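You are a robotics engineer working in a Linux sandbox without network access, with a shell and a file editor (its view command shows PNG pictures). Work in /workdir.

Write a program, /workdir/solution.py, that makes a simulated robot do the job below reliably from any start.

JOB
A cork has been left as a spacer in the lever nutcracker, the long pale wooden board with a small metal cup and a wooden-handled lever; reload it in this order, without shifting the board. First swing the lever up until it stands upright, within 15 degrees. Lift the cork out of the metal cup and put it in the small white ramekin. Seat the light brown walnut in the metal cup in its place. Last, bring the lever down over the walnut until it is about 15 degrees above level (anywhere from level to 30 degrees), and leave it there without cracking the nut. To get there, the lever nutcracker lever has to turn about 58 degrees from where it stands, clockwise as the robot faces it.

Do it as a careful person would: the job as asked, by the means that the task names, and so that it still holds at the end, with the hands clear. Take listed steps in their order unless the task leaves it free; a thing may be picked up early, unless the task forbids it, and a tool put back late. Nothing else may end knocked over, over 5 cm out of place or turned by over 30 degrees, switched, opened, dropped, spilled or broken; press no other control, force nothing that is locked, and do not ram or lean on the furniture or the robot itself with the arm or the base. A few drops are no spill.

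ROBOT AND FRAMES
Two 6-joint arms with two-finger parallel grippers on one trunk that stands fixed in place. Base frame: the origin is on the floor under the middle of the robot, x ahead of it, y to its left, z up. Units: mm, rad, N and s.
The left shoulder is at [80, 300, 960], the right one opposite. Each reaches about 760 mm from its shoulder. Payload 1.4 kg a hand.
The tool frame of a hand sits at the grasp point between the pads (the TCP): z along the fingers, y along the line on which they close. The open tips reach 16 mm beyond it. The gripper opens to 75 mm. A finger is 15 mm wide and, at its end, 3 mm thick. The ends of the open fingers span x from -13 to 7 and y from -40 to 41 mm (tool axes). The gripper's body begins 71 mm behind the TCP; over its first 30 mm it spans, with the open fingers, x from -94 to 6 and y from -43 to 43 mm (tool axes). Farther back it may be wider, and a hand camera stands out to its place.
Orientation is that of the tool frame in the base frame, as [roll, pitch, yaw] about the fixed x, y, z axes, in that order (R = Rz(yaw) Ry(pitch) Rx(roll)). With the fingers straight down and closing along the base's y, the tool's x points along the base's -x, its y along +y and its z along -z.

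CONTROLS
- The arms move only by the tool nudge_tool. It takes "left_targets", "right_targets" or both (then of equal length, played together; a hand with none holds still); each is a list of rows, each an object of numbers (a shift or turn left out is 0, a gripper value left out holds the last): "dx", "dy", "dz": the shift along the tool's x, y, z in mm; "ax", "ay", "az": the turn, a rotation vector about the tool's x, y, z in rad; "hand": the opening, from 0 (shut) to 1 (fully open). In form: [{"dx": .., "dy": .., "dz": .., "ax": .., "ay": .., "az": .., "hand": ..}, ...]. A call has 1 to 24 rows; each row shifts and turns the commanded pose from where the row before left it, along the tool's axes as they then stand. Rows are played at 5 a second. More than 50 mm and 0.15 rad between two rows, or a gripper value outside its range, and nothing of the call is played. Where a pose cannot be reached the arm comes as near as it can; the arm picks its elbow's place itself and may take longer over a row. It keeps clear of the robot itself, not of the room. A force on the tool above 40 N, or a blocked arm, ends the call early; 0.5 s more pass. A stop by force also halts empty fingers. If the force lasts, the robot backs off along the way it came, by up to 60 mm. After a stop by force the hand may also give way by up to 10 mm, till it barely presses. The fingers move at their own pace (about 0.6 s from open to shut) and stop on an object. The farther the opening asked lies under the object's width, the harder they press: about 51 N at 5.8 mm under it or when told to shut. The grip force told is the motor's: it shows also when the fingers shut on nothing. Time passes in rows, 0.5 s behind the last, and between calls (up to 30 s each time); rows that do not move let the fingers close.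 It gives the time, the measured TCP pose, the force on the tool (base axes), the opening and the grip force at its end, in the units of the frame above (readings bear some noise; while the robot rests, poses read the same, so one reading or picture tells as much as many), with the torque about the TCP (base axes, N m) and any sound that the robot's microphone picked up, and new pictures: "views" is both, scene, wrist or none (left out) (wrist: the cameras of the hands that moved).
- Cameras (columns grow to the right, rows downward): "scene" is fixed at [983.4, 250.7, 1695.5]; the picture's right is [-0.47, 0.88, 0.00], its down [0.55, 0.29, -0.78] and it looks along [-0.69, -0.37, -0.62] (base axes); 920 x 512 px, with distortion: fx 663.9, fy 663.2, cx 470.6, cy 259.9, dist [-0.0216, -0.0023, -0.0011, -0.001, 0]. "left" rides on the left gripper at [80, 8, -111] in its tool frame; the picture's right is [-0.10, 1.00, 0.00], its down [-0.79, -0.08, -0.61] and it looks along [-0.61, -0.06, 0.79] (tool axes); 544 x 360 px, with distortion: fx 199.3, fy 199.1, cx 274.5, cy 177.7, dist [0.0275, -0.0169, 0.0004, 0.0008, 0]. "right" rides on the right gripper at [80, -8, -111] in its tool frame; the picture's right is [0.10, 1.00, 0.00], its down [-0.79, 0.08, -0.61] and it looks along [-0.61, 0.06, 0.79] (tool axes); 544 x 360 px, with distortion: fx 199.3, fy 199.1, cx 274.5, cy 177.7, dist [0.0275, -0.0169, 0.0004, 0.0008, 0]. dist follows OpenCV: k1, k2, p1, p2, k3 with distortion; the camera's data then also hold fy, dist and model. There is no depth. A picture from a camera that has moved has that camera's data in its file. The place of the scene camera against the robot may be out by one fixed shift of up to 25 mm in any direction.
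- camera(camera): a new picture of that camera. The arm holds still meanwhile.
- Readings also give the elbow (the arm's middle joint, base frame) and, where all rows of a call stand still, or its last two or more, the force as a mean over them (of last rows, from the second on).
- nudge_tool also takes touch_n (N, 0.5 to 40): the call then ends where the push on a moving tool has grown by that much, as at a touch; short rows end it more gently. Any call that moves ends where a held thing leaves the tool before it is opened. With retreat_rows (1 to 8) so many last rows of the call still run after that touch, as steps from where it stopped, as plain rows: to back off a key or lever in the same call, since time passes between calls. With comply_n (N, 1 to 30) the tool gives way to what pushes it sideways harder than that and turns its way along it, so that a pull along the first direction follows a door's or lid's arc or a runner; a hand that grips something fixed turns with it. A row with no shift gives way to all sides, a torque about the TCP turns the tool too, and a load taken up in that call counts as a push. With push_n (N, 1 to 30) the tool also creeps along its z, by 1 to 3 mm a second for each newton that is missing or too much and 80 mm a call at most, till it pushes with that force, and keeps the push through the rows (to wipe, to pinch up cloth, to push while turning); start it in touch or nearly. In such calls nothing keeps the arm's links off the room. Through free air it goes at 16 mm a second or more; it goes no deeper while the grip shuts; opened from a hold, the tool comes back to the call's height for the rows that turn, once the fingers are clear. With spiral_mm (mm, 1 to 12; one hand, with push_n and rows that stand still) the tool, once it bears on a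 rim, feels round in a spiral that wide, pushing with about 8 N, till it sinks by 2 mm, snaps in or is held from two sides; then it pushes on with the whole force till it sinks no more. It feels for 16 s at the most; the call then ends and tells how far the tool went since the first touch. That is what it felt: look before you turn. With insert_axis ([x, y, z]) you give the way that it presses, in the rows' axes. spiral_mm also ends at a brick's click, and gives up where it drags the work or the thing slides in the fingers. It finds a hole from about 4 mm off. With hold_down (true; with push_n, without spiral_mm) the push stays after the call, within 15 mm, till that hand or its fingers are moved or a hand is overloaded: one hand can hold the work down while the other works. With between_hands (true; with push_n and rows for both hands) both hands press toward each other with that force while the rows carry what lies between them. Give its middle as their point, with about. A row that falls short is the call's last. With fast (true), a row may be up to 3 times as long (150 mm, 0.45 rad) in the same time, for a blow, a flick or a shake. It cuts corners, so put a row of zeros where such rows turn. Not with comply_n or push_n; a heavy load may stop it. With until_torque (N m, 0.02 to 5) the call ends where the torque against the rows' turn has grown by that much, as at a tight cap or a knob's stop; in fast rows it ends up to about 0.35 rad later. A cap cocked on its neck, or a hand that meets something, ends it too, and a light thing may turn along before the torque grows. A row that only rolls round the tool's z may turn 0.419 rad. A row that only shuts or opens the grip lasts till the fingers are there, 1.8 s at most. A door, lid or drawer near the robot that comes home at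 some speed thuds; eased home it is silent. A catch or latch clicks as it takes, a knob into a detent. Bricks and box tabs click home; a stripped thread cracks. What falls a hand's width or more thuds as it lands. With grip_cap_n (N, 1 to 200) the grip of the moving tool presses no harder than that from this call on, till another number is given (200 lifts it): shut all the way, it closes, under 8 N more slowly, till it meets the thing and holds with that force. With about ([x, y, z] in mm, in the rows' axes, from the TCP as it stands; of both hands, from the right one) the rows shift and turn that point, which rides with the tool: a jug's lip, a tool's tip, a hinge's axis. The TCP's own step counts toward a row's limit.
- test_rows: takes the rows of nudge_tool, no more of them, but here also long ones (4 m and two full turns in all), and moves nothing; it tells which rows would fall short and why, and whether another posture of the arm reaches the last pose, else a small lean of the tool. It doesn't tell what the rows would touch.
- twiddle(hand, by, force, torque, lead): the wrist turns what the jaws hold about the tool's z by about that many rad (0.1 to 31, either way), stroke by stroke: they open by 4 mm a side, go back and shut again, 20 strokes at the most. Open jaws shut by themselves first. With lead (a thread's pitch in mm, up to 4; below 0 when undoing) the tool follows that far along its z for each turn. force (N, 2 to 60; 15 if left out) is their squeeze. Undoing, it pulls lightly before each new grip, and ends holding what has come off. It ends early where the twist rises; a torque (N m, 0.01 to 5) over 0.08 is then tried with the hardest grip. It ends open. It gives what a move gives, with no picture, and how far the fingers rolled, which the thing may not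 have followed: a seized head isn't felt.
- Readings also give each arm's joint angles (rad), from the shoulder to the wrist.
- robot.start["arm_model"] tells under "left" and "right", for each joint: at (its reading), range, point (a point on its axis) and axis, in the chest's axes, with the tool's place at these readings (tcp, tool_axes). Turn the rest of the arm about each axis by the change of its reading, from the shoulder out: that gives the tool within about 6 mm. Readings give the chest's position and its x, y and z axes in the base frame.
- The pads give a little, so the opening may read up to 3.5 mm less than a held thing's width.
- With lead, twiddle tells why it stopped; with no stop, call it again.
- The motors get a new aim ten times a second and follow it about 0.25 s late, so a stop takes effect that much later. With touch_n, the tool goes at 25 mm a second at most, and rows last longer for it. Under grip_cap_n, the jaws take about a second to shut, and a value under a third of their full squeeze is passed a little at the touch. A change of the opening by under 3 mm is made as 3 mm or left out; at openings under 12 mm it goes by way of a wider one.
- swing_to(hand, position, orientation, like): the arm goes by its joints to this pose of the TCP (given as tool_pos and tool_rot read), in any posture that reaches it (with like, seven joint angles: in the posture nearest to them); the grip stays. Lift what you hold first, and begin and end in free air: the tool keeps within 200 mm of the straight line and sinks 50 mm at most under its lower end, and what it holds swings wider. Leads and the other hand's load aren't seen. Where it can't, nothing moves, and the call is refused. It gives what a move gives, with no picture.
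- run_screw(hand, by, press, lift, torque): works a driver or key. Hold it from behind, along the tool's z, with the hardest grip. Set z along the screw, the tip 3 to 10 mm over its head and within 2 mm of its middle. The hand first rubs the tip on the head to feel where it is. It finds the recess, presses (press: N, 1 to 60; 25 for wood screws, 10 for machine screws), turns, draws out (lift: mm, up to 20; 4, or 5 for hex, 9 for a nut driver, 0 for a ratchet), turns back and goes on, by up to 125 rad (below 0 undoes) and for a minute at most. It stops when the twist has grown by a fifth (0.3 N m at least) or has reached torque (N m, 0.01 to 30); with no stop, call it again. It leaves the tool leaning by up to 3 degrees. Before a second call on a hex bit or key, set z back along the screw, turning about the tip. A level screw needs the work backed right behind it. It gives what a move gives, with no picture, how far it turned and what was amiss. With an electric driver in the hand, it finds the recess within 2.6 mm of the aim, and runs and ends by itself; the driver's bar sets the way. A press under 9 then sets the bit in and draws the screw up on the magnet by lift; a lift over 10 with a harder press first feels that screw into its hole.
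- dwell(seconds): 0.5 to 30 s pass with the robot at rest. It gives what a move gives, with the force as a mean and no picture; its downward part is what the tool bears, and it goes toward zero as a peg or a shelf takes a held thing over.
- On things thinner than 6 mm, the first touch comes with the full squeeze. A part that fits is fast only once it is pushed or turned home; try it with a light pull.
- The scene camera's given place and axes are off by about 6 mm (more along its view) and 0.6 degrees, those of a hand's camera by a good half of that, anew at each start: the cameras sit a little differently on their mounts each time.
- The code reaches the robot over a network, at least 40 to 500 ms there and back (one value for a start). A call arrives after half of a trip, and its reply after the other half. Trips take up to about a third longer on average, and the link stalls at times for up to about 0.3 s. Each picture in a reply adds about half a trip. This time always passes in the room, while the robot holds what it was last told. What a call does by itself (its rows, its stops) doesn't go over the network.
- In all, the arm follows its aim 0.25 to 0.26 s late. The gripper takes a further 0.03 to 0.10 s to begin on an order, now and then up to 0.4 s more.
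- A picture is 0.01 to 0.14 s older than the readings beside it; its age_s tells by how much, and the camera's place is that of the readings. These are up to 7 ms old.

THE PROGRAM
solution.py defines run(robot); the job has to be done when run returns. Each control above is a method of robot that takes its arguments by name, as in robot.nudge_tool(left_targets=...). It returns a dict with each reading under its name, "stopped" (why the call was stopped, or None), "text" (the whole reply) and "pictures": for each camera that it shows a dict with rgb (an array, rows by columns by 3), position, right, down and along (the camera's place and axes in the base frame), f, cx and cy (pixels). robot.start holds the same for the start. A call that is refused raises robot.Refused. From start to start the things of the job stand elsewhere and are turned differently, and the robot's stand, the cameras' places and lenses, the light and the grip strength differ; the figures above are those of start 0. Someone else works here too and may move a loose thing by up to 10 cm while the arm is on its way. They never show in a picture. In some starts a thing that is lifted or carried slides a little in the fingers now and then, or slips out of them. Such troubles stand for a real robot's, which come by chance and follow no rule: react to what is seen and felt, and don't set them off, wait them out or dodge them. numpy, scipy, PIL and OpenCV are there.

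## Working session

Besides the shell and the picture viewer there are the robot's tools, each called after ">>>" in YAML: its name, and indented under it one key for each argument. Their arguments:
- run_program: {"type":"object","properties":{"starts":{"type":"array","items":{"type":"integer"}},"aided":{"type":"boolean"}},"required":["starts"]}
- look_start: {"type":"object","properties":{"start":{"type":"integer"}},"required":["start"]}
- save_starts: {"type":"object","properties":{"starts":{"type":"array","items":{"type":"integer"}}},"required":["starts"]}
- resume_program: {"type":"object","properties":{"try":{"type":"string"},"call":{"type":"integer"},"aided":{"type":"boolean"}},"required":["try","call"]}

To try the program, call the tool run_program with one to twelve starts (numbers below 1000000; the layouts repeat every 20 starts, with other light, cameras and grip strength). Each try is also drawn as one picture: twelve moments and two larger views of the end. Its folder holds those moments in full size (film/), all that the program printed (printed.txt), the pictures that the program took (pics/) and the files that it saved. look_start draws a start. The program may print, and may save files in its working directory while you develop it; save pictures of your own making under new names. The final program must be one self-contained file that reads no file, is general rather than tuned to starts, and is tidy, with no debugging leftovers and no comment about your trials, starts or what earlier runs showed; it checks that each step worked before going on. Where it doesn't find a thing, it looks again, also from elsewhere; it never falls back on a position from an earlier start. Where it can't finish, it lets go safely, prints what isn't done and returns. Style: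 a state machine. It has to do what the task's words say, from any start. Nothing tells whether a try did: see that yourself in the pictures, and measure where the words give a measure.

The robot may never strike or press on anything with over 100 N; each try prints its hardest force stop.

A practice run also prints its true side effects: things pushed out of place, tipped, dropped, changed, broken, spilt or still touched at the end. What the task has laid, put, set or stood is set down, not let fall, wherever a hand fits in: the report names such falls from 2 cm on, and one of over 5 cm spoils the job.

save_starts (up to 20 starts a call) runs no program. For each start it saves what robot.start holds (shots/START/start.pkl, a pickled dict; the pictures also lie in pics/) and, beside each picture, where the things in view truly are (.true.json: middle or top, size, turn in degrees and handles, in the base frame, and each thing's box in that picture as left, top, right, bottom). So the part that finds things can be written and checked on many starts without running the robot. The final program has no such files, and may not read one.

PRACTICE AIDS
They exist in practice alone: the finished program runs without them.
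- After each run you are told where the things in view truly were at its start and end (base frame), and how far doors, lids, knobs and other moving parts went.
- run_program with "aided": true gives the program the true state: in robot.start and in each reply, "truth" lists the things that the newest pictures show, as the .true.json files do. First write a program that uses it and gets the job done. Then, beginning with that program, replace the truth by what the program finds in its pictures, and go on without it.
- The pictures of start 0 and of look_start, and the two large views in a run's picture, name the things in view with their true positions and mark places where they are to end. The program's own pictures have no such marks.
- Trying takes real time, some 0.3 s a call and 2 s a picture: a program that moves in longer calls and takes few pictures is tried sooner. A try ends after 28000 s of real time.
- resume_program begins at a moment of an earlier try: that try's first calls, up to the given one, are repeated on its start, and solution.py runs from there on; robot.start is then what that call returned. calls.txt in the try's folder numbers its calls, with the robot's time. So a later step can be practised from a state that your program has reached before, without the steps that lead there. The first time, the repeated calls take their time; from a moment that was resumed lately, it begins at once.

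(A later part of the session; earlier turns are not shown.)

>>> run_program:
  starts: [17,3,6,8,10,13,14,15,16,19]
  aided: true

```text
start 17: the program ran to its end; ended at 165 s after 75 calls; force stops 0; side effects: none; picture: runs/009_start17/film.png
truly, at the start (base frame, mm): lever nutcracker lever middle [660.0, -62.0, 1046.0], turned to -30.0 degrees (shut -95.0, open 6.0); bottle cork middle [660.0, -156.0, 955.0], turned 90.0 degrees; ramekin middle [578.0, 213.0, 933.0], turned -138.0 degrees; walnut middle [570.0, -296.0, 924.0], turned -124.0 degrees; nutcracker cup top [660.0, -156.0, 935.0], turned 180.0 degrees; lime middle [620.0, -448.0, 933.0], turned 90.0 degrees; top baking drawer middle [687.0, 450.0, 781.0], slid to 0.0 (shut 0.0, open 430.0); lever nutcracker middle [660.0, -76.0, 945.0], turned 180.0 degrees; bench cloth middle [598.0, 622.0, 911.0], its own corners [[707.0, 529.0, 911.0], [692.0, 726.0, 911.0], [494.0, 712.0, 911.0], [509.0, 515.0, 911.0]], 100% lying open; kitchen scale tare button middle [784.0, 395.0, 929.0], slid to -0.0 (shut 0.0, open 2.0); third baking drawer middle [686.0, 450.0, 636.0], slid to 0.0 (shut 0.0, open 430.0); medium mixing bowl middle [652.0, -327.0, 557.0], turned -94.0 degrees; juice glass middle [790.0, -458.0, 953.0], turned 90.0 degrees; bowl cupboard right door middle [490.0, -499.0, 511.0], turned to 0.0 degrees (shut 0.0, open 95.0); bowl cupboard left door middle [490.0, -101.0, 511.0], turned to 0.0 degrees (shut 0.0, open 95.0)
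truly, at the end (base frame, mm): lever nutcracker lever middle [660.0, -207.0, 1122.0], turned to -95.0 degrees (shut -95.0, open 6.0); bottle cork middle [660.0, -156.0, 955.0], turned 90.0 degrees; ramekin middle [578.0, 213.0, 933.0], turned -138.0 degrees; walnut middle [570.0, -296.0, 924.0], turned -124.0 degrees; nutcracker cup top [660.0, -156.0, 935.0], turned -180.0 degrees; lime middle [620.0, -448.0, 933.0], turned 90.0 degrees; lever nutcracker middle [660.0, -76.0, 945.0], turned -180.0 degrees
truly, parts that move: lever nutcracker lever turns from -95 (shut) to 6 (open) degrees: -30 at the start, -95 to -28.6 on the way, -95 at the end; top baking drawer slides from 0 (shut) to 430 (open) mm: 0 at the start, 0 to 0 on the way, 0 at the end; kitchen scale tare button slides from 0 (shut) to 2 (open) mm: -0 at the start, -0 to -0 on the way, -0 at the end; third baking drawer slides from 0 (shut) to 430 (open) mm: 0 at the start, 0 to 0 on the way, 0 at the end; bowl cupboard right door turns from 0 (shut) to 95 (open) degrees: 0 at the start, 0 to 0 on the way, 0 at the end; bowl cupboard left door turns from 0 (shut) to 95 (open) degrees: 0 at the start, 0 to 0 on the way, 0 at the end; hand coffee mill crank turns from 0 (shut) to 360 (open) degrees: -0 at the start, -0 to -0 on the way, -0 at the end; lever orange press lever turns from -80 (shut) to 16 (open) degrees: -80 at the start, -80 to -80 on the way, -80 at the end

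start 3: the program ran to its end; ended at 158 s after 92 calls; force stops 0; side effects: none; picture: runs/009_start3/film.png
truly, at the start (base frame, mm): lever nutcracker lever middle [510.0, -62.0, 1046.0], turned to -29.9 degrees (shut -95.0, open 6.0); bottle cork middle [510.0, -156.0, 955.0], turned 90.0 degrees; ramekin middle [483.0, 194.0, 933.0], turned -107.0 degrees; walnut middle [390.0, -213.0, 924.0], turned 132.0 degrees; nutcracker cup top [510.0, -156.0, 935.0], turned 180.0 degrees; lime middle [470.0, -448.0, 933.0], turned 90.0 degrees; bench cloth middle [448.0, 622.0, 911.0], its own corners [[557.0, 529.0, 911.0], [542.0, 726.0, 911.0], [344.0, 712.0, 911.0], [359.0, 515.0, 911.0]], 100% lying open; top baking drawer middle [537.0, 450.0, 781.0], slid to 0.0 (shut 0.0, open 430.0); juice glass middle [640.0, -458.0, 953.0], turned 90.0 degrees; coffee mill drawer middle [728.0, 230.0, 950.0], turned -90.0 degrees; lever nutcracker middle [510.0, -76.0, 945.0], turned 180.0 degrees
truly, at the end (base frame, mm): lever nutcracker lever middle [511.0, -205.0, 1122.0], turned to -94.0 degrees (shut -95.0, open 6.0); bottle cork middle [511.0, -156.0, 955.0], turned 90.0 degrees; ramekin middle [483.0, 194.0, 933.0], turned -107.0 degrees; walnut middle [390.0, -213.0, 924.0], turned 132.0 degrees; nutcracker cup top [511.0, -156.0, 935.0], turned -180.0 degrees; lever nutcracker middle [511.0, -76.0, 945.0], turned -180.0 degrees; lime middle [470.0, -448.0, 933.0], turned 90.0 degrees; juice glass middle [640.0, -458.0, 953.0], turned 90.0 degrees; coffee mill drawer middle [728.0, 230.0, 950.0], turned -90.0 degrees
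truly, parts that move: lever nutcracker lever turns from -95 (shut) to 6 (open) degrees: -29.9 at the start, -94 to -29.2 on the way, -94 at the end; top baking drawer slides from 0 (shut) to 430 (open) mm: 0 at the start, 0 to 0 on the way, 0 at the end; hand coffee mill crank turns from 0 (shut) to 360 (open) degrees: -0 at the start, -0 to -0 on the way, -0 at the end; kitchen scale tare button slides from 0 (shut) to 2 (open) mm: -0 at the start, -0 to -0 on the way, -0 at the end; lever orange press lever turns from -80 (shut) to 16 (open) degrees: -80 at the start, -80 to -80 on the way, -80 at the end

start 6: the program ran to its end; ended at 138 s after 80 calls; force stops 0; side effects: none; picture: runs/009_start6/film.png
truly, at the start (base frame, mm): lever nutcracker lever middle [560.0, -137.0, 1046.0], turned to -29.8 degrees (shut -95.0, open 6.0); bottle cork middle [560.0, -231.0, 955.0], turned 90.0 degrees; ramekin middle [556.0, 123.0, 933.0], turned 57.0 degrees; walnut middle [398.0, -268.0, 924.0], turned -78.0 degrees; nutcracker cup top [560.0, -231.0, 935.0], turned -180.0 degrees; lever nutcracker middle [560.0, -151.0, 945.0], turned -180.0 degrees; top baking drawer middle [587.0, 400.0, 781.0], slid to 0.0 (shut 0.0, open 430.0); bench cloth middle [498.0, 572.0, 911.0], its own corners [[607.0, 479.0, 911.0], [592.0, 676.0, 911.0], [394.0, 662.0, 911.0], [409.0, 465.0, 911.0]], 100% lying open; lime middle [520.0, -523.0, 933.0], turned 90.0 degrees; kitchen scale tare button middle [684.0, 345.0, 929.0], slid to -0.0 (shut 0.0, open 2.0); third baking drawer middle [586.0, 400.0, 636.0], slid to 0.0 (shut 0.0, open 430.0); bowl cupboard left door middle [390.0, -151.0, 511.0], turned to 0.0 degrees (shut 0.0, open 95.0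)
truly, at the end (base frame, mm): lever nutcracker lever middle [561.0, -283.0, 1122.0], turned to -95.0 degrees (shut -95.0, open 6.0); bottle cork middle [561.0, -231.0, 955.0], turned 90.0 degrees; ramekin middle [556.0, 123.0, 933.0], turned 57.0 degrees; walnut middle [398.0, -268.0, 924.0], turned -78.0 degrees; nutcracker cup top [561.0, -231.0, 935.0], turned -180.0 degrees; lever nutcracker middle [561.0, -151.0, 945.0], turned -180.0 degrees; lime middle [520.0, -523.0, 933.0], turned 90.0 degrees; kitchen scale tare button middle [684.0, 345.0, 929.0], slid to -0.0 (shut 0.0, open 2.0)
truly, parts that move: lever nutcracker lever turns from -95 (shut) to 6 (open) degrees: -29.8 at the start, -95 to -29.6 on the way, -95 at the end; top baking drawer slides from 0 (shut) to 430 (open) mm: 0 at the start, 0 to 0 on the way, 0 at the end; kitchen scale tare button slides from 0 (shut) to 2 (open) mm: -0 at the start, -0 to -0 on the way, -0 at the end; third baking drawer slides from 0 (shut) to 430 (open) mm: 0 at the start, 0 to 0 on the way, 0 at the end; bowl cupboard left door turns from 0 (shut) to 95 (open) degrees: 0 at the start, 0 to 0 on the way, 0 at the end; hand coffee mill crank turns from 0 (shut) to 360 (open) degrees: -0 at the start, -0 to -0 on the way, -0 at the end; lever orange press lever turns from -80 (shut) to 16 (open) degrees: -80 at the start, -80 to -80 on the way, -80 at the end

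start 8: the program crashed; ended at 139 s after 74 calls; force stops 0; side effects: none; picture: runs/009_start8/film.png
truly, at the start (base frame, mm): lever nutcracker lever middle [560.0, -97.0, 1046.0], turned to -29.9 degrees (shut -95.0, open 6.0); bottle cork middle [560.0, -191.0, 955.0], turned 90.0 degrees; ramekin middle [551.0, 138.0, 933.0], turned -38.0 degrees; walnut middle [579.0, -290.0, 924.0], turned 91.0 degrees; nutcracker cup top [560.0, -191.0, 935.0], turned -180.0 degrees; lime middle [520.0, -483.0, 933.0], turned 90.0 degrees; lever nutcracker middle [560.0, -111.0, 945.0], turned -180.0 degrees; top baking drawer middle [587.0, 450.0, 781.0], slid to 0.0 (shut 0.0, open 430.0); bench cloth middle [498.0, 622.0, 911.0], its own corners [[607.0, 529.0, 911.0], [592.0, 726.0, 911.0], [394.0, 712.0, 911.0], [409.0, 515.0, 911.0]], 100% lying open; kitchen scale tare button middle [684.0, 395.0, 929.0], slid to -0.0 (shut 0.0, open 2.0); third baking drawer middle [586.0, 450.0, 636.0], slid to 0.0 (shut 0.0, open 430.0); medium mixing bowl middle [552.0, -327.0, 557.0], turned -94.0 degrees; bowl cupboard right door middle [390.0, -499.0, 511.0], turned to 0.0 degrees (shut 0.0, open 95.0); bowl cupboard left door middle [390.0, -101.0, 511.0], turned to 0.0 degrees (shut 0.0, open 95.0); juice glass middle [690.0, -493.0, 953.0], turned 90.0 degrees
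truly, at the end (base frame, mm): lever nutcracker lever middle [562.0, -243.0, 1122.0], turned to -94.9 degrees (shut -95.0, open 6.0); bottle cork middle [562.0, -192.0, 955.0], turned 90.0 degrees; ramekin middle [551.0, 138.0, 933.0], turned -38.0 degrees; walnut middle [579.0, -290.0, 924.0], turned 91.0 degrees; nutcracker cup top [562.0, -192.0, 935.0], turned -180.0 degrees; lever nutcracker middle [561.0, -111.0, 945.0], turned -180.0 degrees; lime middle [520.0, -483.0, 933.0], turned 90.0 degrees; half orange middle [810.0, -213.0, 935.0], turned 90.0 degrees; small plastic board middle [850.0, -213.0, 913.0], turned 90.0 degrees; juice glass middle [690.0, -493.0, 953.0], turned 90.0 degrees; half orange middle [895.0, -213.0, 935.0], turned 90.0 degrees; lever orange press middle [813.0, -343.0, 1022.0], turned -90.0 degrees
truly, parts that move: lever nutcracker lever turns from -95 (shut) to 6 (open) degrees: -29.9 at the start, -94.9 to -29.6 on the way, -94.9 at the end; top baking drawer slides from 0 (shut) to 430 (open) mm: 0 at the start, 0 to 0 on the way, 0 at the end; kitchen scale tare button slides from 0 (shut) to 2 (open) mm: -0 at the start, -0 to -0 on the way, -0 at the end; third baking drawer slides from 0 (shut) to 430 (open) mm: 0 at the start, 0 to 0 on the way, 0 at the end; bowl cupboard right door turns from 0 (shut) to 95 (open) degrees: 0 at the start, 0 to 0 on the way, 0 at the end; bowl cupboard left door turns from 0 (shut) to 95 (open) degrees: 0 at the start, 0 to 0 on the way, 0 at the end; hand coffee mill crank turns from 0 (shut) to 360 (open) degrees: -0 at the start, -0 to -0 on the way, -0 at the end; lever orange press lever turns from -80 (shut) to 16 (open) degrees: -80 at the start, -80 to -80 on the way, -80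 at the end
Traceback (most recent call last):
  File "solution.py", line 476, in run
    a.set_fingers(op);travel(a,P[3]);g.snap(tag,(a,))
                      ~~~~~~^^^^^^^^
  File "solution.py", line 438, in travel
    def travel(a,P): a.follow(find_route(w,a,oth[a],a.solve(P)),45)
                              ~~~~~~~~~~^^^^^^^^^^^^^^^^^^^^^^^
  File "solution.py", line 352, in find_route
    raise Setback(f"there is no clear way for the {arm.side} arm")
<run_path>.Setback: there is no clear way for the right arm

start 10: the program ran to its end; ended at 157 s after 89 calls; force stops 0; side effects: none; picture: runs/009_start10/film.png
truly, at the start (base frame, mm): lever nutcracker lever middle [560.0, -53.0, 1046.0], turned to -30.0 degrees (shut -95.0, open 6.0); bottle cork middle [560.0, -147.0, 955.0], turned 90.0 degrees; ramekin middle [446.0, 83.0, 933.0], turned -65.0 degrees; walnut middle [460.0, -357.0, 924.0], turned -126.0 degrees; nutcracker cup top [560.0, -147.0, 935.0], turned 180.0 degrees; lime middle [520.0, -439.0, 933.0], turned 90.0 degrees; top baking drawer middle [587.0, 450.0, 781.0], slid to 0.0 (shut 0.0, open 430.0); lever nutcracker middle [560.0, -67.0, 945.0], turned 180.0 degrees; bench cloth middle [498.0, 622.0, 911.0], its own corners [[607.0, 529.0, 911.0], [592.0, 726.0, 911.0], [394.0, 712.0, 911.0], [409.0, 515.0, 911.0]], 100% lying open; kitchen scale tare button middle [684.0, 395.0, 929.0], slid to -0.0 (shut 0.0, open 2.0); third baking drawer middle [586.0, 450.0, 636.0], slid to 0.0 (shut 0.0, open 430.0); medium mixing bowl middle [552.0, -327.0, 557.0], turned -94.0 degrees; juice glass middle [690.0, -449.0, 953.0], turned 90.0 degrees; bowl cupboard right door middle [390.0, -499.0, 511.0],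 turned to 0.0 degrees (shut 0.0, open 95.0); bowl cupboard left door middle [390.0, -101.0, 511.0], turned to 0.0 degrees (shut 0.0, open 95.0)
truly, at the end (base frame, mm): lever nutcracker lever middle [560.0, -198.0, 1122.0], turned to -95.0 degrees (shut -95.0, open 6.0); bottle cork middle [560.0, -147.0, 955.0], turned 90.0 degrees; ramekin middle [446.0, 83.0, 933.0], turned -65.0 degrees; walnut middle [460.0, -357.0, 924.0], turned -126.0 degrees; nutcracker cup top [560.0, -147.0, 935.0], turned 180.0 degrees; lever nutcracker middle [560.0, -67.0, 945.0], turned 180.0 degrees; lime middle [520.0, -439.0, 933.0], turned 90.0 degrees
truly, parts that move: lever nutcracker lever turns from -95 (shut) to 6 (open) degrees: -30 at the start, -95 to -29.3 on the way, -95 at the end; top baking drawer slides from 0 (shut) to 430 (open) mm: 0 at the start, 0 to 0 on the way, 0 at the end; kitchen scale tare button slides from 0 (shut) to 2 (open) mm: -0 at the start, -0 to -0 on the way, -0 at the end; third baking drawer slides from 0 (shut) to 430 (open) mm: 0 at the start, 0 to 0 on the way, 0 at the end; bowl cupboard right door turns from 0 (shut) to 95 (open) degrees: 0 at the start, 0 to 0 on the way, 0 at the end; bowl cupboard left door turns from 0 (shut) to 95 (open) degrees: 0 at the start, 0 to 0 on the way, 0 at the end; hand coffee mill crank turns from 0 (shut) to 360 (open) degrees: -0 at the start, -0 to -0 on the way, -0 at the end; lever orange press lever turns from -80 (shut) to 16 (open) degrees: -80 at the start, -80 to -80 on the way, -80 at the end

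start 13: the program ran to its end; ended at 178 s after 86 calls; force stops 0; side effects: none; picture: runs/009_start13/film.png
truly, at the start (base frame, mm): lever nutcracker lever middle [560.0, -78.0, 1046.0], turned to -30.0 degrees (shut -95.0, open 6.0); bottle cork middle [560.0, -172.0, 955.0], turned 90.0 degrees; ramekin middle [518.0, 185.0, 933.0], turned -98.0 degrees; walnut middle [424.0, -307.0, 924.0], turned 68.0 degrees; nutcracker cup top [560.0, -172.0, 935.0], turned -180.0 degrees; lime middle [520.0, -464.0, 933.0], turned 90.0 degrees; lever nutcracker middle [560.0, -92.0, 945.0], turned -180.0 degrees; top baking drawer middle [587.0, 450.0, 781.0], slid to 0.0 (shut 0.0, open 430.0); bench cloth middle [498.0, 622.0, 911.0], its own corners [[607.0, 529.0, 911.0], [592.0, 726.0, 911.0], [394.0, 712.0, 911.0], [409.0, 515.0, 911.0]], 100% lying open; kitchen scale tare button middle [684.0, 395.0, 929.0], slid to -0.0 (shut 0.0, open 2.0); third baking drawer middle [586.0, 450.0, 636.0], slid to 0.0 (shut 0.0, open 430.0); medium mixing bowl middle [552.0, -327.0, 557.0], turned -94.0 degrees; juice glass middle [690.0, -474.0, 953.0], turned 90.0 degrees; bowl cupboard left door middle [390.0, -101.0, 511.0], turned to 0.0 degrees (shut 0.0, open 95.0); bowl cupboard right door middle [390.0, -499.0, 511.0], turned to 0.0 degrees (shut 0.0, open 95.0)
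truly, at the end (base frame, mm): lever nutcracker lever middle [560.0, -223.0, 1122.0], turned to -95.0 degrees (shut -95.0, open 6.0); bottle cork middle [560.0, -172.0, 955.0], turned 90.0 degrees; ramekin middle [518.0, 185.0, 933.0], turned -98.0 degrees; walnut middle [424.0, -307.0, 924.0], turned 68.0 degrees; nutcracker cup top [560.0, -172.0, 935.0], turned -180.0 degrees; lever nutcracker middle [560.0, -92.0, 945.0], turned -180.0 degrees; lime middle [520.0, -464.0, 933.0], turned 90.0 degrees
truly, parts that move: lever nutcracker lever turns from -95 (shut) to 6 (open) degrees: -30 at the start, -95 to -29.3 on the way, -95 at the end; top baking drawer slides from 0 (shut) to 430 (open) mm: 0 at the start, 0 to 0 on the way, 0 at the end; kitchen scale tare button slides from 0 (shut) to 2 (open) mm: -0 at the start, -0 to -0 on the way, -0 at the end; third baking drawer slides from 0 (shut) to 430 (open) mm: 0 at the start, 0 to 0 on the way, 0 at the end; bowl cupboard left door turns from 0 (shut) to 95 (open) degrees: 0 at the start, 0 to 0 on the way, 0 at the end; bowl cupboard right door turns from 0 (shut) to 95 (open) degrees: 0 at the start, 0 to 0 on the way, 0 at the end; hand coffee mill crank turns from 0 (shut) to 360 (open) degrees: -0 at the start, -0 to -0 on the way, -0 at the end; lever orange press lever turns from -80 (shut) to 16 (open) degrees: -80 at the start, -80 to -80 on the way, -80 at the end

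start 14: the program ran to its end; ended at 179 s after 105 calls; force stops 0; side effects: none; picture: runs/009_start14/film.png
truly, at the start (base frame, mm): lever nutcracker lever middle [510.0, 86.0, 1046.0], turned to -29.9 degrees (shut -95.0, open 6.0); bottle cork middle [510.0, -8.0, 955.0], turned 90.0 degrees; ramekin middle [545.0, 375.0, 933.0], turned 92.0 degrees; walnut middle [378.0, -133.0, 924.0], turned 92.0 degrees; nutcracker cup top [510.0, -8.0, 935.0], turned -180.0 degrees; lime middle [470.0, -300.0, 933.0], turned 90.0 degrees; lever nutcracker middle [510.0, 72.0, 945.0], turned -180.0 degrees; kitchen scale tare button middle [634.0, 395.0, 929.0], slid to -0.0 (shut 0.0, open 2.0); top baking drawer middle [537.0, 450.0, 781.0], slid to 0.0 (shut 0.0, open 430.0); bench cloth middle [448.0, 622.0, 911.0], its own corners [[557.0, 529.0, 911.0], [542.0, 726.0, 911.0], [344.0, 712.0, 911.0], [359.0, 515.0, 911.0]], 100% lying open; coffee mill drawer middle [728.0, 230.0, 950.0], turned -90.0 degrees; juice glass middle [640.0, -310.0, 953.0], turned 90.0 degrees
truly, at the end (base frame, mm): lever nutcracker lever middle [510.0, -58.0, 1122.0], turned to -94.6 degrees (shut -95.0, open 6.0); bottle cork middle [510.0, -8.0, 955.0], turned 90.0 degrees; ramekin middle [545.0, 375.0, 933.0], turned 92.0 degrees; walnut middle [378.0, -133.0, 924.0], turned 92.0 degrees; nutcracker cup top [510.0, -8.0, 935.0], turned -180.0 degrees; lime middle [470.0, -300.0, 933.0], turned 90.0 degrees; lever nutcracker middle [510.0, 72.0, 945.0], turned -180.0 degrees; juice glass middle [640.0, -310.0, 953.0], turned 90.0 degrees; kitchen scale tare button middle [634.0, 395.0, 929.0], slid to -0.0 (shut 0.0, open 2.0); hand coffee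 mill crank middle [751.0, 160.0, 1108.0], turned to -0.0 degrees (shut 0.0, open 360.0); coffee mill drawer middle [728.0, 230.0, 950.0], turned -90.0 degrees
truly, parts that move: lever nutcracker lever turns from -95 (shut) to 6 (open) degrees: -29.9 at the start, -94.6 to -27.4 on the way, -94.6 at the end; kitchen scale tare button slides from 0 (shut) to 2 (open) mm: -0 at the start, -0 to -0 on the way, -0 at the end; top baking drawer slides from 0 (shut) to 430 (open) mm: 0 at the start, 0 to 0 on the way, 0 at the end; hand coffee mill crank turns from 0 (shut) to 360 (open) degrees: -0 at the start, -0 to -0 on the way, -0 at the end; third baking drawer slides from 0 (shut) to 430 (open) mm: 0 at the start, 0 to 0 on the way, 0 at the end; bowl cupboard left door turns from 0 (shut) to 95 (open) degrees: 0 at the start, 0 to 0 on the way, 0 at the end

start 15: the program ran to its end; ended at 198 s after 95 calls; force stops 0; side effects: none; picture: runs/009_start15/film.png
truly, at the start (base frame, mm): lever nutcracker lever middle [560.0, 54.0, 1046.0], turned to -30.0 degrees (shut -95.0, open 6.0); bottle cork middle [560.0, -40.0, 955.0], turned 90.0 degrees; ramekin middle [581.0, 257.0, 933.0], turned -81.0 degrees; walnut middle [510.0, -240.0, 924.0], turned -13.0 degrees; nutcracker cup top [560.0, -40.0, 935.0], turned 180.0 degrees; lime middle [520.0, -332.0, 933.0], turned 90.0 degrees; lever nutcracker middle [560.0, 40.0, 945.0], turned 180.0 degrees; top baking drawer middle [587.0, 550.0, 781.0], slid to 0.0 (shut 0.0, open 430.0); juice glass middle [690.0, -342.0, 953.0], turned 90.0 degrees; bowl cupboard right door middle [390.0, -399.0, 511.0], turned to 0.0 degrees (shut 0.0, open 95.0); kitchen scale tare button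 middle [684.0, 495.0, 929.0], slid to -0.0 (shut 0.0, open 2.0); third baking drawer middle [586.0, 550.0, 636.0], slid to 0.0 (shut 0.0, open 430.0)
truly, at the end (base frame, mm): lever nutcracker lever middle [560.0, -91.0, 1122.0], turned to -94.8 degrees (shut -95.0, open 6.0); bottle cork middle [560.0, -40.0, 955.0], turned 90.0 degrees; ramekin middle [581.0, 257.0, 933.0], turned -81.0 degrees; walnut middle [510.0, -240.0, 924.0], turned -13.0 degrees; nutcracker cup top [560.0, -40.0, 935.0], turned -180.0 degrees; lime middle [520.0, -332.0, 933.0], turned 90.0 degrees; lever nutcracker middle [560.0, 40.0, 945.0], turned -180.0 degrees; juice glass middle [690.0, -342.0, 953.0], turned 90.0 degrees
truly, parts that move: lever nutcracker lever turns from -95 (shut) to 6 (open) degrees: -30 at the start, -94.8 to -29.7 on the way, -94.8 at the end; top baking drawer slides from 0 (shut) to 430 (open) mm: 0 at the start, 0 to 0 on the way, 0 at the end; bowl cupboard right door turns from 0 (shut) to 95 (open) degrees: 0 at the start, 0 to 0 on the way, 0 at the end; kitchen scale tare button slides from 0 (shut) to 2 (open) mm: -0 at the start, -0 to -0 on the way, -0 at the end; third baking drawer slides from 0 (shut) to 430 (open) mm: 0 at the start, 0 to 0 on the way, 0 at the end; hand coffee mill crank turns from 0 (shut) to 360 (open) degrees: -0 at the start, -0 to -0 on the way, -0 at the end; lever orange press lever turns from -80 (shut) to 16 (open) degrees: -80 at the start, -80 to -80 on the way, -80 at the end

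start 16: the program ran to its end; ended at 202 s after 109 calls; force stops 0; side effects: none; picture: runs/009_start16/film.png
truly, at the start (base frame, mm): lever nutcracker lever middle [560.0, 86.0, 1046.0], turned to -29.8 degrees (shut -95.0, open 6.0); bottle cork middle [560.0, -8.0, 955.0], turned 90.0 degrees; ramekin middle [550.0, 307.0, 933.0], turned -15.0 degrees; walnut middle [449.0, -19.0, 924.0], turned 25.0 degrees; nutcracker cup top [560.0, -8.0, 935.0], turned 180.0 degrees; lime middle [520.0, -300.0, 933.0], turned 90.0 degrees; top baking drawer middle [587.0, 450.0, 781.0], slid to 0.0 (shut 0.0, open 430.0); lever nutcracker middle [560.0, 72.0, 945.0], turned 180.0 degrees; bench cloth middle [498.0, 622.0, 911.0], its own corners [[607.0, 529.0, 911.0], [592.0, 726.0, 911.0], [394.0, 712.0, 911.0], [409.0, 515.0, 911.0]], 100% lying open; juice glass middle [690.0, -310.0, 953.0], turned 90.0 degrees; kitchen scale tare button middle [684.0, 395.0, 929.0], slid to -0.0 (shut 0.0, open 2.0); third baking drawer middle [586.0, 450.0, 636.0], slid to 0.0 (shut 0.0, open 430.0); medium mixing bowl middle [552.0, -327.0, 557.0], turned -94.0 degrees; bowl cupboard right door middle [390.0, -499.0, 511.0], turned to 0.0 degrees (shut 0.0, open 95.0); bowl cupboard left door middle [390.0, -101.0, 511.0], turned to 0.0 degrees (shut 0.0, open 95.0)
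truly, at the end (base frame, mm): lever nutcracker lever middle [560.0, -57.0, 1122.0], turned to -94.0 degrees (shut -95.0, open 6.0); bottle cork middle [560.0, -8.0, 955.0], turned 90.0 degrees; ramekin middle [550.0, 307.0, 933.0], turned -15.0 degrees; walnut middle [449.0, -19.0, 924.0], turned 25.0 degrees; nutcracker cup top [560.0, -8.0, 935.0], turned -180.0 degrees; lime middle [520.0, -300.0, 933.0], turned 90.0 degrees; lever nutcracker middle [560.0, 72.0, 945.0], turned -180.0 degrees; juice glass middle [690.0, -310.0, 953.0], turned 90.0 degrees
truly, parts that move: lever nutcracker lever turns from -95 (shut) to 6 (open) degrees: -29.8 at the start, -94 to -27.8 on the way, -94 at the end; top baking drawer slides from 0 (shut) to 430 (open) mm: 0 at the start, 0 to 0 on the way, 0 at the end; kitchen scale tare button slides from 0 (shut) to 2 (open) mm: -0 at the start, -0 to -0 on the way, -0 at the end; third baking drawer slides from 0 (shut) to 430 (open) mm: 0 at the start, 0 to 0 on the way, 0 at the end; bowl cupboard right door turns from 0 (shut) to 95 (open) degrees: 0 at the start, 0 to 0 on the way, 0 at the end; bowl cupboard left door turns from 0 (shut) to 95 (open) degrees: 0 at the start, 0 to 0 on the way, 0 at the end; hand coffee mill crank turns from 0 (shut) to 360 (open) degrees: -0 at the start, -0 to -0 on the way, -0 at the end

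start 19: the program ran to its end; ended at 154 s after 88 calls; force stops 0; side effects: none; picture: runs/009_start19/film.png
truly, at the start (base frame, mm): lever nutcracker lever middle [560.0, 130.0, 1046.0], turned to -30.0 degrees (shut -95.0, open 6.0); bottle cork middle [560.0, 36.0, 955.0], turned 90.0 degrees; ramekin middle [410.0, 258.0, 933.0], turned 130.0 degrees; walnut middle [388.0, -160.0, 924.0], turned 94.0 degrees; nutcracker cup top [560.0, 36.0, 935.0], turned -180.0 degrees; lime middle [520.0, -256.0, 933.0], turned 90.0 degrees; lever nutcracker middle [560.0, 116.0, 945.0], turned -180.0 degrees; bowl cupboard right door middle [390.0, -299.0, 511.0], turned to 0.0 degrees (shut 0.0, open 95.0); juice glass middle [690.0, -266.0, 953.0], turned 90.0 degrees; top baking drawer middle [587.0, 650.0, 781.0], slid to 0.0 (shut 0.0, open 430.0); kitchen scale tare button middle [684.0, 595.0, 929.0], slid to -0.0 (shut 0.0, open 2.0)
truly, at the end (base frame, mm): lever nutcracker lever middle [560.0, -14.0, 1122.0], turned to -94.6 degrees (shut -95.0, open 6.0); bottle cork middle [560.0, 36.0, 955.0], turned 90.0 degrees; ramekin middle [410.0, 258.0, 933.0], turned 130.0 degrees; walnut middle [388.0, -160.0, 924.0], turned 94.0 degrees; nutcracker cup top [560.0, 36.0, 935.0], turned 180.0 degrees; lime middle [520.0, -256.0, 933.0], turned 90.0 degrees; lever nutcracker middle [560.0, 116.0, 945.0], turned 180.0 degrees; juice glass middle [690.0, -266.0, 953.0], turned 90.0 degrees
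truly, parts that move: lever nutcracker lever turns from -95 (shut) to 6 (open) degrees: -30 at the start, -94.6 to -29.4 on the way, -94.6 at the end; bowl cupboard right door turns from 0 (shut) to 95 (open) degrees: 0 at the start, 0 to 0 on the way, 0 at the end; top baking drawer slides from 0 (shut) to 430 (open) mm: 0 at the start, 0 to 0 on the way, 0 at the end; kitchen scale tare button slides from 0 (shut) to 2 (open) mm: -0 at the start, -0 to -0 on the way, -0 at the end; hand coffee mill crank turns from 0 (shut) to 360 (open) degrees: -0 at the start, -0 to -0 on the way, -0 at the end; lever orange press lever turns from -80 (shut) to 16 (open) degrees: -80 at the start, -80 to -80 on the way, -80 at the end
```

```bash
cd /workdir && ls && cat src/a_head.py src/b_arm.py
```

```text
collect.py
kin.py
lib0.py
pics
plan0.py
runs
shots
solution.py
src
start0
t2.py
t_plan.py
v
"""Reload the lever nutcracker: lever up, cork into the ramekin, walnut into the cup, lever down.

Lengths are in mm, forces in N, angles in rad unless a name says degrees. Poses are 4x4 matrices.
The nutcracker's frame lies on the counter under the hinge: x across the board, y along it, z up.
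"""
import itertools
from dataclasses import dataclass

import cv2
import numpy as np
from scipy.ndimage import map_coordinates
from scipy.spatial.distance import cdist
from scipy.spatial.transform import Rotation

X, Y, Z = np.eye(3)

# The things of the job.
BOARD_MIDDLE, BOARD_HALF = np.array([0, 118, 10.0]), np.array([45, 147.5, 10.0])
PIVOT = np.array([0, 0, 60.0])
CUP_FLOOR = np.array([0, 38, 25.0])
CUP_RADIUS, CUP_RIM = 22.0, 31.0
HANDLE_FROM, HANDLE_TO, HANDLE_RADIUS = 165.0, 265.0, 12.0
LEVER_LOWEST, LEVER_HIGHEST = np.radians([-6, 95])
CORK_RADIUS, CORK_LENGTH = 10.75, 40.0
WALNUT_RADIUS = 15.5
RAMEKIN_RADIUS, RAMEKIN_HEIGHT, RAMEKIN_FLOOR = 42.5, 45.0, 7.0


class Setback(Exception):
    """A step did not work out; the state machine lets go, looks again and retries."""


# ---------------------------------------------------------------- geometry

def pose_of(rotation, position):
    rotation, position = np.asarray(rotation), np.asarray(position)
    pose = np.zeros(np.broadcast_shapes(rotation.shape[:-2], position.shape[:-1]) + (4, 4))
    pose[..., :3, :3], pose[..., :3, 3], pose[..., 3, 3] = rotation, position, 1
    return pose


def turn(vector):
    return Rotation.from_rotvec(vector).as_matrix()


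def turn_vector(rotation):
    return Rotation.from_matrix(rotation).as_rotvec()


def to_outer(pose, points):
    return np.asarray(points) @ pose[:3, :3].T + pose[:3, 3]


def to_inner(pose, points):
    return (np.asarray(points) - pose[:3, 3]) @ pose[:3, :3]


def shifted(pose, shift):
    return pose_of(pose[..., :3, :3], pose[..., :3, 3] + shift)


def length(vectors):
    return np.linalg.norm(vectors, axis=-1)


def unit(vectors):
    return vectors / length(vectors)[..., None]


def attitude(heading, tilt, lean=0.0):
    """Tool axes with the fingers tilted from straight down toward a heading (all in degrees)."""
    heading, tilt, lean = np.radians([heading, tilt, lean])
    return turn(heading * Z) @ turn(lean * X) @ turn(-tilt * Y) @ np.diag([-1.0, 1.0, -1.0])


def attitudes(headings, tilts, leans=(0,)):
    return np.array([attitude(*angles) for angles in itertools.product(headings, tilts, leans)])


def lever_frame(angle):
    """The lever in the nutcracker's frame: y along it, z the way in which it rises."""
    return pose_of(turn(angle * X), PIVOT)


def box_distance(points, middle, half):
    beyond = np.abs(points - middle) - half
    return length(np.maximum(beyond, 0)) + np.minimum(beyond.max(-1), 0)


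def ring_distance(points, foot, inner, outer, height):
    """Distance from an upright tube."""
    section = np.stack([length((points - foot)[..., :2]), (points - foot)[..., 2]], -1)
    return box_distance(section, [(outer + inner) / 2, height / 2], [(outer - inner) / 2, height / 2])


# ---------------------------------------------------------------- the arms

SHOULDER_OFFSET, UPPER_ARM, FOREARM, FOREARM_BEND, WRIST = 20.0, 264.0, 252.3, 0.2402, 74.0
TCP_FROM_WRIST = np.array([44.0, 0.0, 166.5])
JOINT_LOW = np.array([-2.2, -1.2, 0.58, -1.5, -1.45, -2.0])
JOINT_HIGH = np.array([2.2, 2.0, 2.8, 1.5, 1.45, 2.0])
JOINT_STIFFNESS = np.array([80.0, 80.0, 80.0, 10.0, 10.0, 10.0]) * 1000
JOINT_FRICTION = np.array([0.004, 0.007, 0.007, 0.005, 0.005, 0.004])
FULL_OPENING = 75.0
# A finger's cross sections: tool z, tool x of its back edge, thickness. Its front edge is straight.
FINGER = [(16, -4, 3), (0, -17, 6), (-10, -26, 8), (-20, -35, 11), (-30, -46, 14), (-40, -58, 17),
          (-48, -72, 20), (-55, -92, 22), (-68, -92, 22)]
FINGER_FRONT = 7.0


def hand_balls(sign, opening):
    """Balls (x, y, z, radius) in the tool's frame that outline the fingers, the body and the camera."""
    balls = [(x, side * (opening / 2 + thickness), z, 0)
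             for z, back, thickness in FINGER for side in (-1, 1)
             for x in np.linspace(back, FINGER_FRONT, int((FINGER_FRONT - back) / 16) + 2)]
    for z in (-68, -90):
        balls += [(x, y, z, 0) for x in np.linspace(-94, 6, 8) for y in (-43, 43)]
        balls += [(x, y, z, 0) for x in (-94, 6) for y in np.linspace(-29, 29, 5)]
    balls += [(-44, 0, z, 31) for z in (-105, -130, -155, -180)] + [(-83, 0, -100, 16)]
    balls += [(x, sign * 5, -123, 8) for x in range(0, 80, 18)] + [(89, sign * 9, -123, 18)]
    return np.array(balls, float)


class Arm:
    """Kinematics and motion of one arm. The joints act as springs between command and reading."""

    def __init__(self, rig, side):
        self.rig, self.side = rig, side
        self.sign = 1 if side == "left" else -1
        self.base = np.array([60.0, 300.0 * self.sign, 0.0]) + rig.reading["chest position"]
        self.command = self.joints
        self.lead_up, self.lead_down = JOINT_FRICTION.copy(), -JOINT_FRICTION

    @property
    def pose(self):
        reading = self.rig.reading
        return pose_of(Rotation.from_euler("xyz", reading[self.side + "_tool_rot"]).as_matrix(),
                       reading[self.side + "_tool_pos"])

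    @property
    def joints(self):
        return self.solve(self.pose)

    @property
    def opening(self):
        return self.rig.reading[self.side + "_width"]

    def solve(self, pose):
        """Swivel, shoulder, elbow, wrist pitch, yaw and roll; the elbow is straight if out of reach."""
        tool_x, tool_z = pose[..., :3, 0], pose[..., :3, 2]
        wrist = pose[..., :3, 3] - pose[..., :3, :3] @ TCP_FROM_WRIST - self.base
        ahead = unit(wrist * [1, 1, 0])
        yaw = np.arcsin(np.clip((tool_z * np.cross(Z, ahead)).sum(-1), -1, 1))
        pitch = np.arctan2((tool_z * ahead).sum(-1), tool_z[..., 2]) % (2 * np.pi)
        out = length(wrist[..., :2]) - SHOULDER_OFFSET - WRIST * np.sin(pitch)
        up = wrist[..., 2] - WRIST * np.cos(pitch)
        bend = np.arccos(np.clip((out ** 2 + up ** 2 - UPPER_ARM ** 2 - FOREARM ** 2)
                                 / (2 * UPPER_ARM * FOREARM), -1, 1))
        shoulder = np.arctan2(out, up) - np.arctan2(FOREARM * np.sin(bend), UPPER_ARM + FOREARM * np.cos(bend))
        elbow = bend + FOREARM_BEND
        unrolled = np.cos(pitch)[..., None] * ahead - np.sin(pitch)[..., None] * Z
        roll = np.arctan2((np.cross(unrolled, tool_x) * tool_z).sum(-1), (unrolled * tool_x).sum(-1))
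        swivel = np.arctan2(ahead[..., 1], ahead[..., 0])
        return np.stack([swivel, shoulder, elbow, pitch - shoulder - elbow, yaw, roll], -1)

    @staticmethod
    def room(joints):
        """How far the joints are from their limits; below 0 the pose is not to be used."""
        return np.minimum(joints - JOINT_LOW, JOINT_HIGH - joints).min(-1)

    def chain(self, joints):
        """The tool's pose, and the places of shoulder, elbow, pitch joint and yaw motor."""
        swivel, shoulder, elbow, wrist, yaw, roll = np.moveaxis(joints, -1, 0)[..., None]
        ahead = np.cos(swivel) * X + np.sin(swivel) * Y

        def along(angle):
            return np.sin(angle) * ahead + np.cos(angle) * Z

        pitch = shoulder + elbow + wrist
        at_shoulder = self.base + SHOULDER_OFFSET * ahead
        at_elbow = at_shoulder + UPPER_ARM * along(shoulder)
        at_pitch = at_elbow + FOREARM * along(shoulder + elbow - FOREARM_BEND)
        at_wrist = at_pitch + WRIST * along(pitch)
        unrolled = along(pitch + np.pi / 2)
        tool_z = np.cos(yaw) * along(pitch) + np.sin(yaw) * np.cross(Z, ahead)
        tool_x = np.cos(roll) * unrolled + np.sin(roll) * np.cross(tool_z, unrolled)
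        axes = np.stack([tool_x, np.cross(tool_z, tool_x), tool_z], -1)
        return pose_of(axes, at_wrist + axes @ TCP_FROM_WRIST), (at_shoulder, at_elbow, at_pitch, at_wrist - 63 * unrolled)

    def tool_at(self, joints):
        return self.chain(joints)[0]

    def balls(self, joints, opening):
        """Middles and radii of balls that outline the whole arm; the first ones are the fingertips."""
        pose, (shoulder, elbow, pitch, motor) = self.chain(joints)
        hand = hand_balls(self.sign, opening)
        links = [motor] + [a + (b - a) * share for a, b in ((shoulder, elbow), (elbow, pitch))
                           for share in (0.2, 0.4, 0.6, 0.8, 1.0)]
        middles = hand[:, :3] @ np.swapaxes(pose[..., :3, :3], -1, -2) + pose[..., None, :3, 3]
        return np.concatenate([middles, np.stack(links, -2)], -2), np.r_[hand[:, 3], np.full(len(links), 44.0)]

    def pressing(self, pose, force, point):
        """The joint command that makes the arm, held at a pose, exert a force at a point."""
        joints, step = self.solve(pose), 1e-5
        local = np.append(to_inner(pose, point), 1)
        motion = (self.tool_at(joints + step * np.eye(6)) - self.tool_at(joints)) @ local / step
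        return joints + motion[:, :3] @ force / JOINT_STIFFNESS

    def follow(self, path, pace):
        """Command a path of joint values, easing in and out, at about pace mm a row."""
        path = np.vstack([self.command, path])
        fine = np.vstack([np.linspace(a, b, 12, endpoint=False) for a, b in zip(path, path[1:])] + [path[-1]])
        poses = self.tool_at(fine)
        steps = np.linalg.inv(poses[:-1]) @ poses[1:]
        effort = np.maximum(length(steps[:, :3, 3]), 340 * length(turn_vector(steps[:, :3, :3])))
        way = np.r_[0, np.cumsum(effort + 1e-9)]
        count = int(way[-1] / pace) + (3 if way[-1] > pace else 1)
        speed = np.minimum(np.minimum(np.arange(count), np.arange(count)[::-1]) + 1, 3)
        marks = np.r_[0, np.cumsum(speed)] / speed.sum() * way[-1]
        stations = np.stack([np.interp(marks, way, column) for column in fine.T], -1)
        poses = self.tool_at(stations)
        steps = np.linalg.inv(poses[:-1]) @ poses[1:]
        rows = [dict(zip(("dx", "dy", "dz", "ax", "ay", "az"), row))
                for row in np.hstack([steps[:, :3, 3], turn_vector(steps[:, :3, :3])]).tolist()]
        for first in range(0, len(rows), 24):
            reply = self.rig.nudge(**{self.side + "_targets": rows[first:first + 24]})
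            if reply["stopped"] or "out of reach" in reply["text"]:
                self.command = self.joints
                raise Setback(f"the {self.side} arm was held up ({reply['stopped'] or reply['text']})")
        self.command = path[-1]

    def straight(self, goal, pace=15.0):
        """Move the tool along a straight line."""
        start = self.pose
        shares = np.linspace(0, 1, 7)[1:, None]
        rotation = start[:3, :3] @ turn(shares * turn_vector(start[:3, :3].T @ goal[:3, :3]))
        path = self.solve(pose_of(rotation, start[:3, 3] + shares * (goal[:3, 3] - start[:3, 3])))
        self.follow(path, pace)

    def settle(self, goal, tolerance=1.0):
        """Bring the reading onto a nearby goal, leading each joint by what its friction takes."""
        wanted = self.solve(goal)
        for _ in range(5):
            if length(self.pose[:3, 3] - goal[:3, 3]) < tolerance:
                break
            before = self.joints
            lag, lead = wanted - before, self.command - before
            lead = np.where(lag > 0, np.maximum(lead, self.lead_up), np.minimum(lead, self.lead_down))
            lead = np.where(np.abs(lag) < 0.0007, (self.lead_up + self.lead_down) / 2, lead)
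            self.follow(wanted + np.clip(lead, -0.035, 0.035), 6.0)
            moved, lead = self.joints - before, self.command - self.joints
            self.lead_up = np.where(moved > 0.002, lead, self.lead_up)
            self.lead_down = np.where(moved < -0.002, lead, self.lead_down)

    def go_exactly(self, goal, pace=15.0):
        self.straight(goal, pace)
        self.settle(goal)

    def set_fingers(self, opening, force=200.0):
        self.rig.nudge(**{self.side + "_targets": [{"hand": opening / FULL_OPENING}, {}, {}]}, grip_cap_n=force)
```

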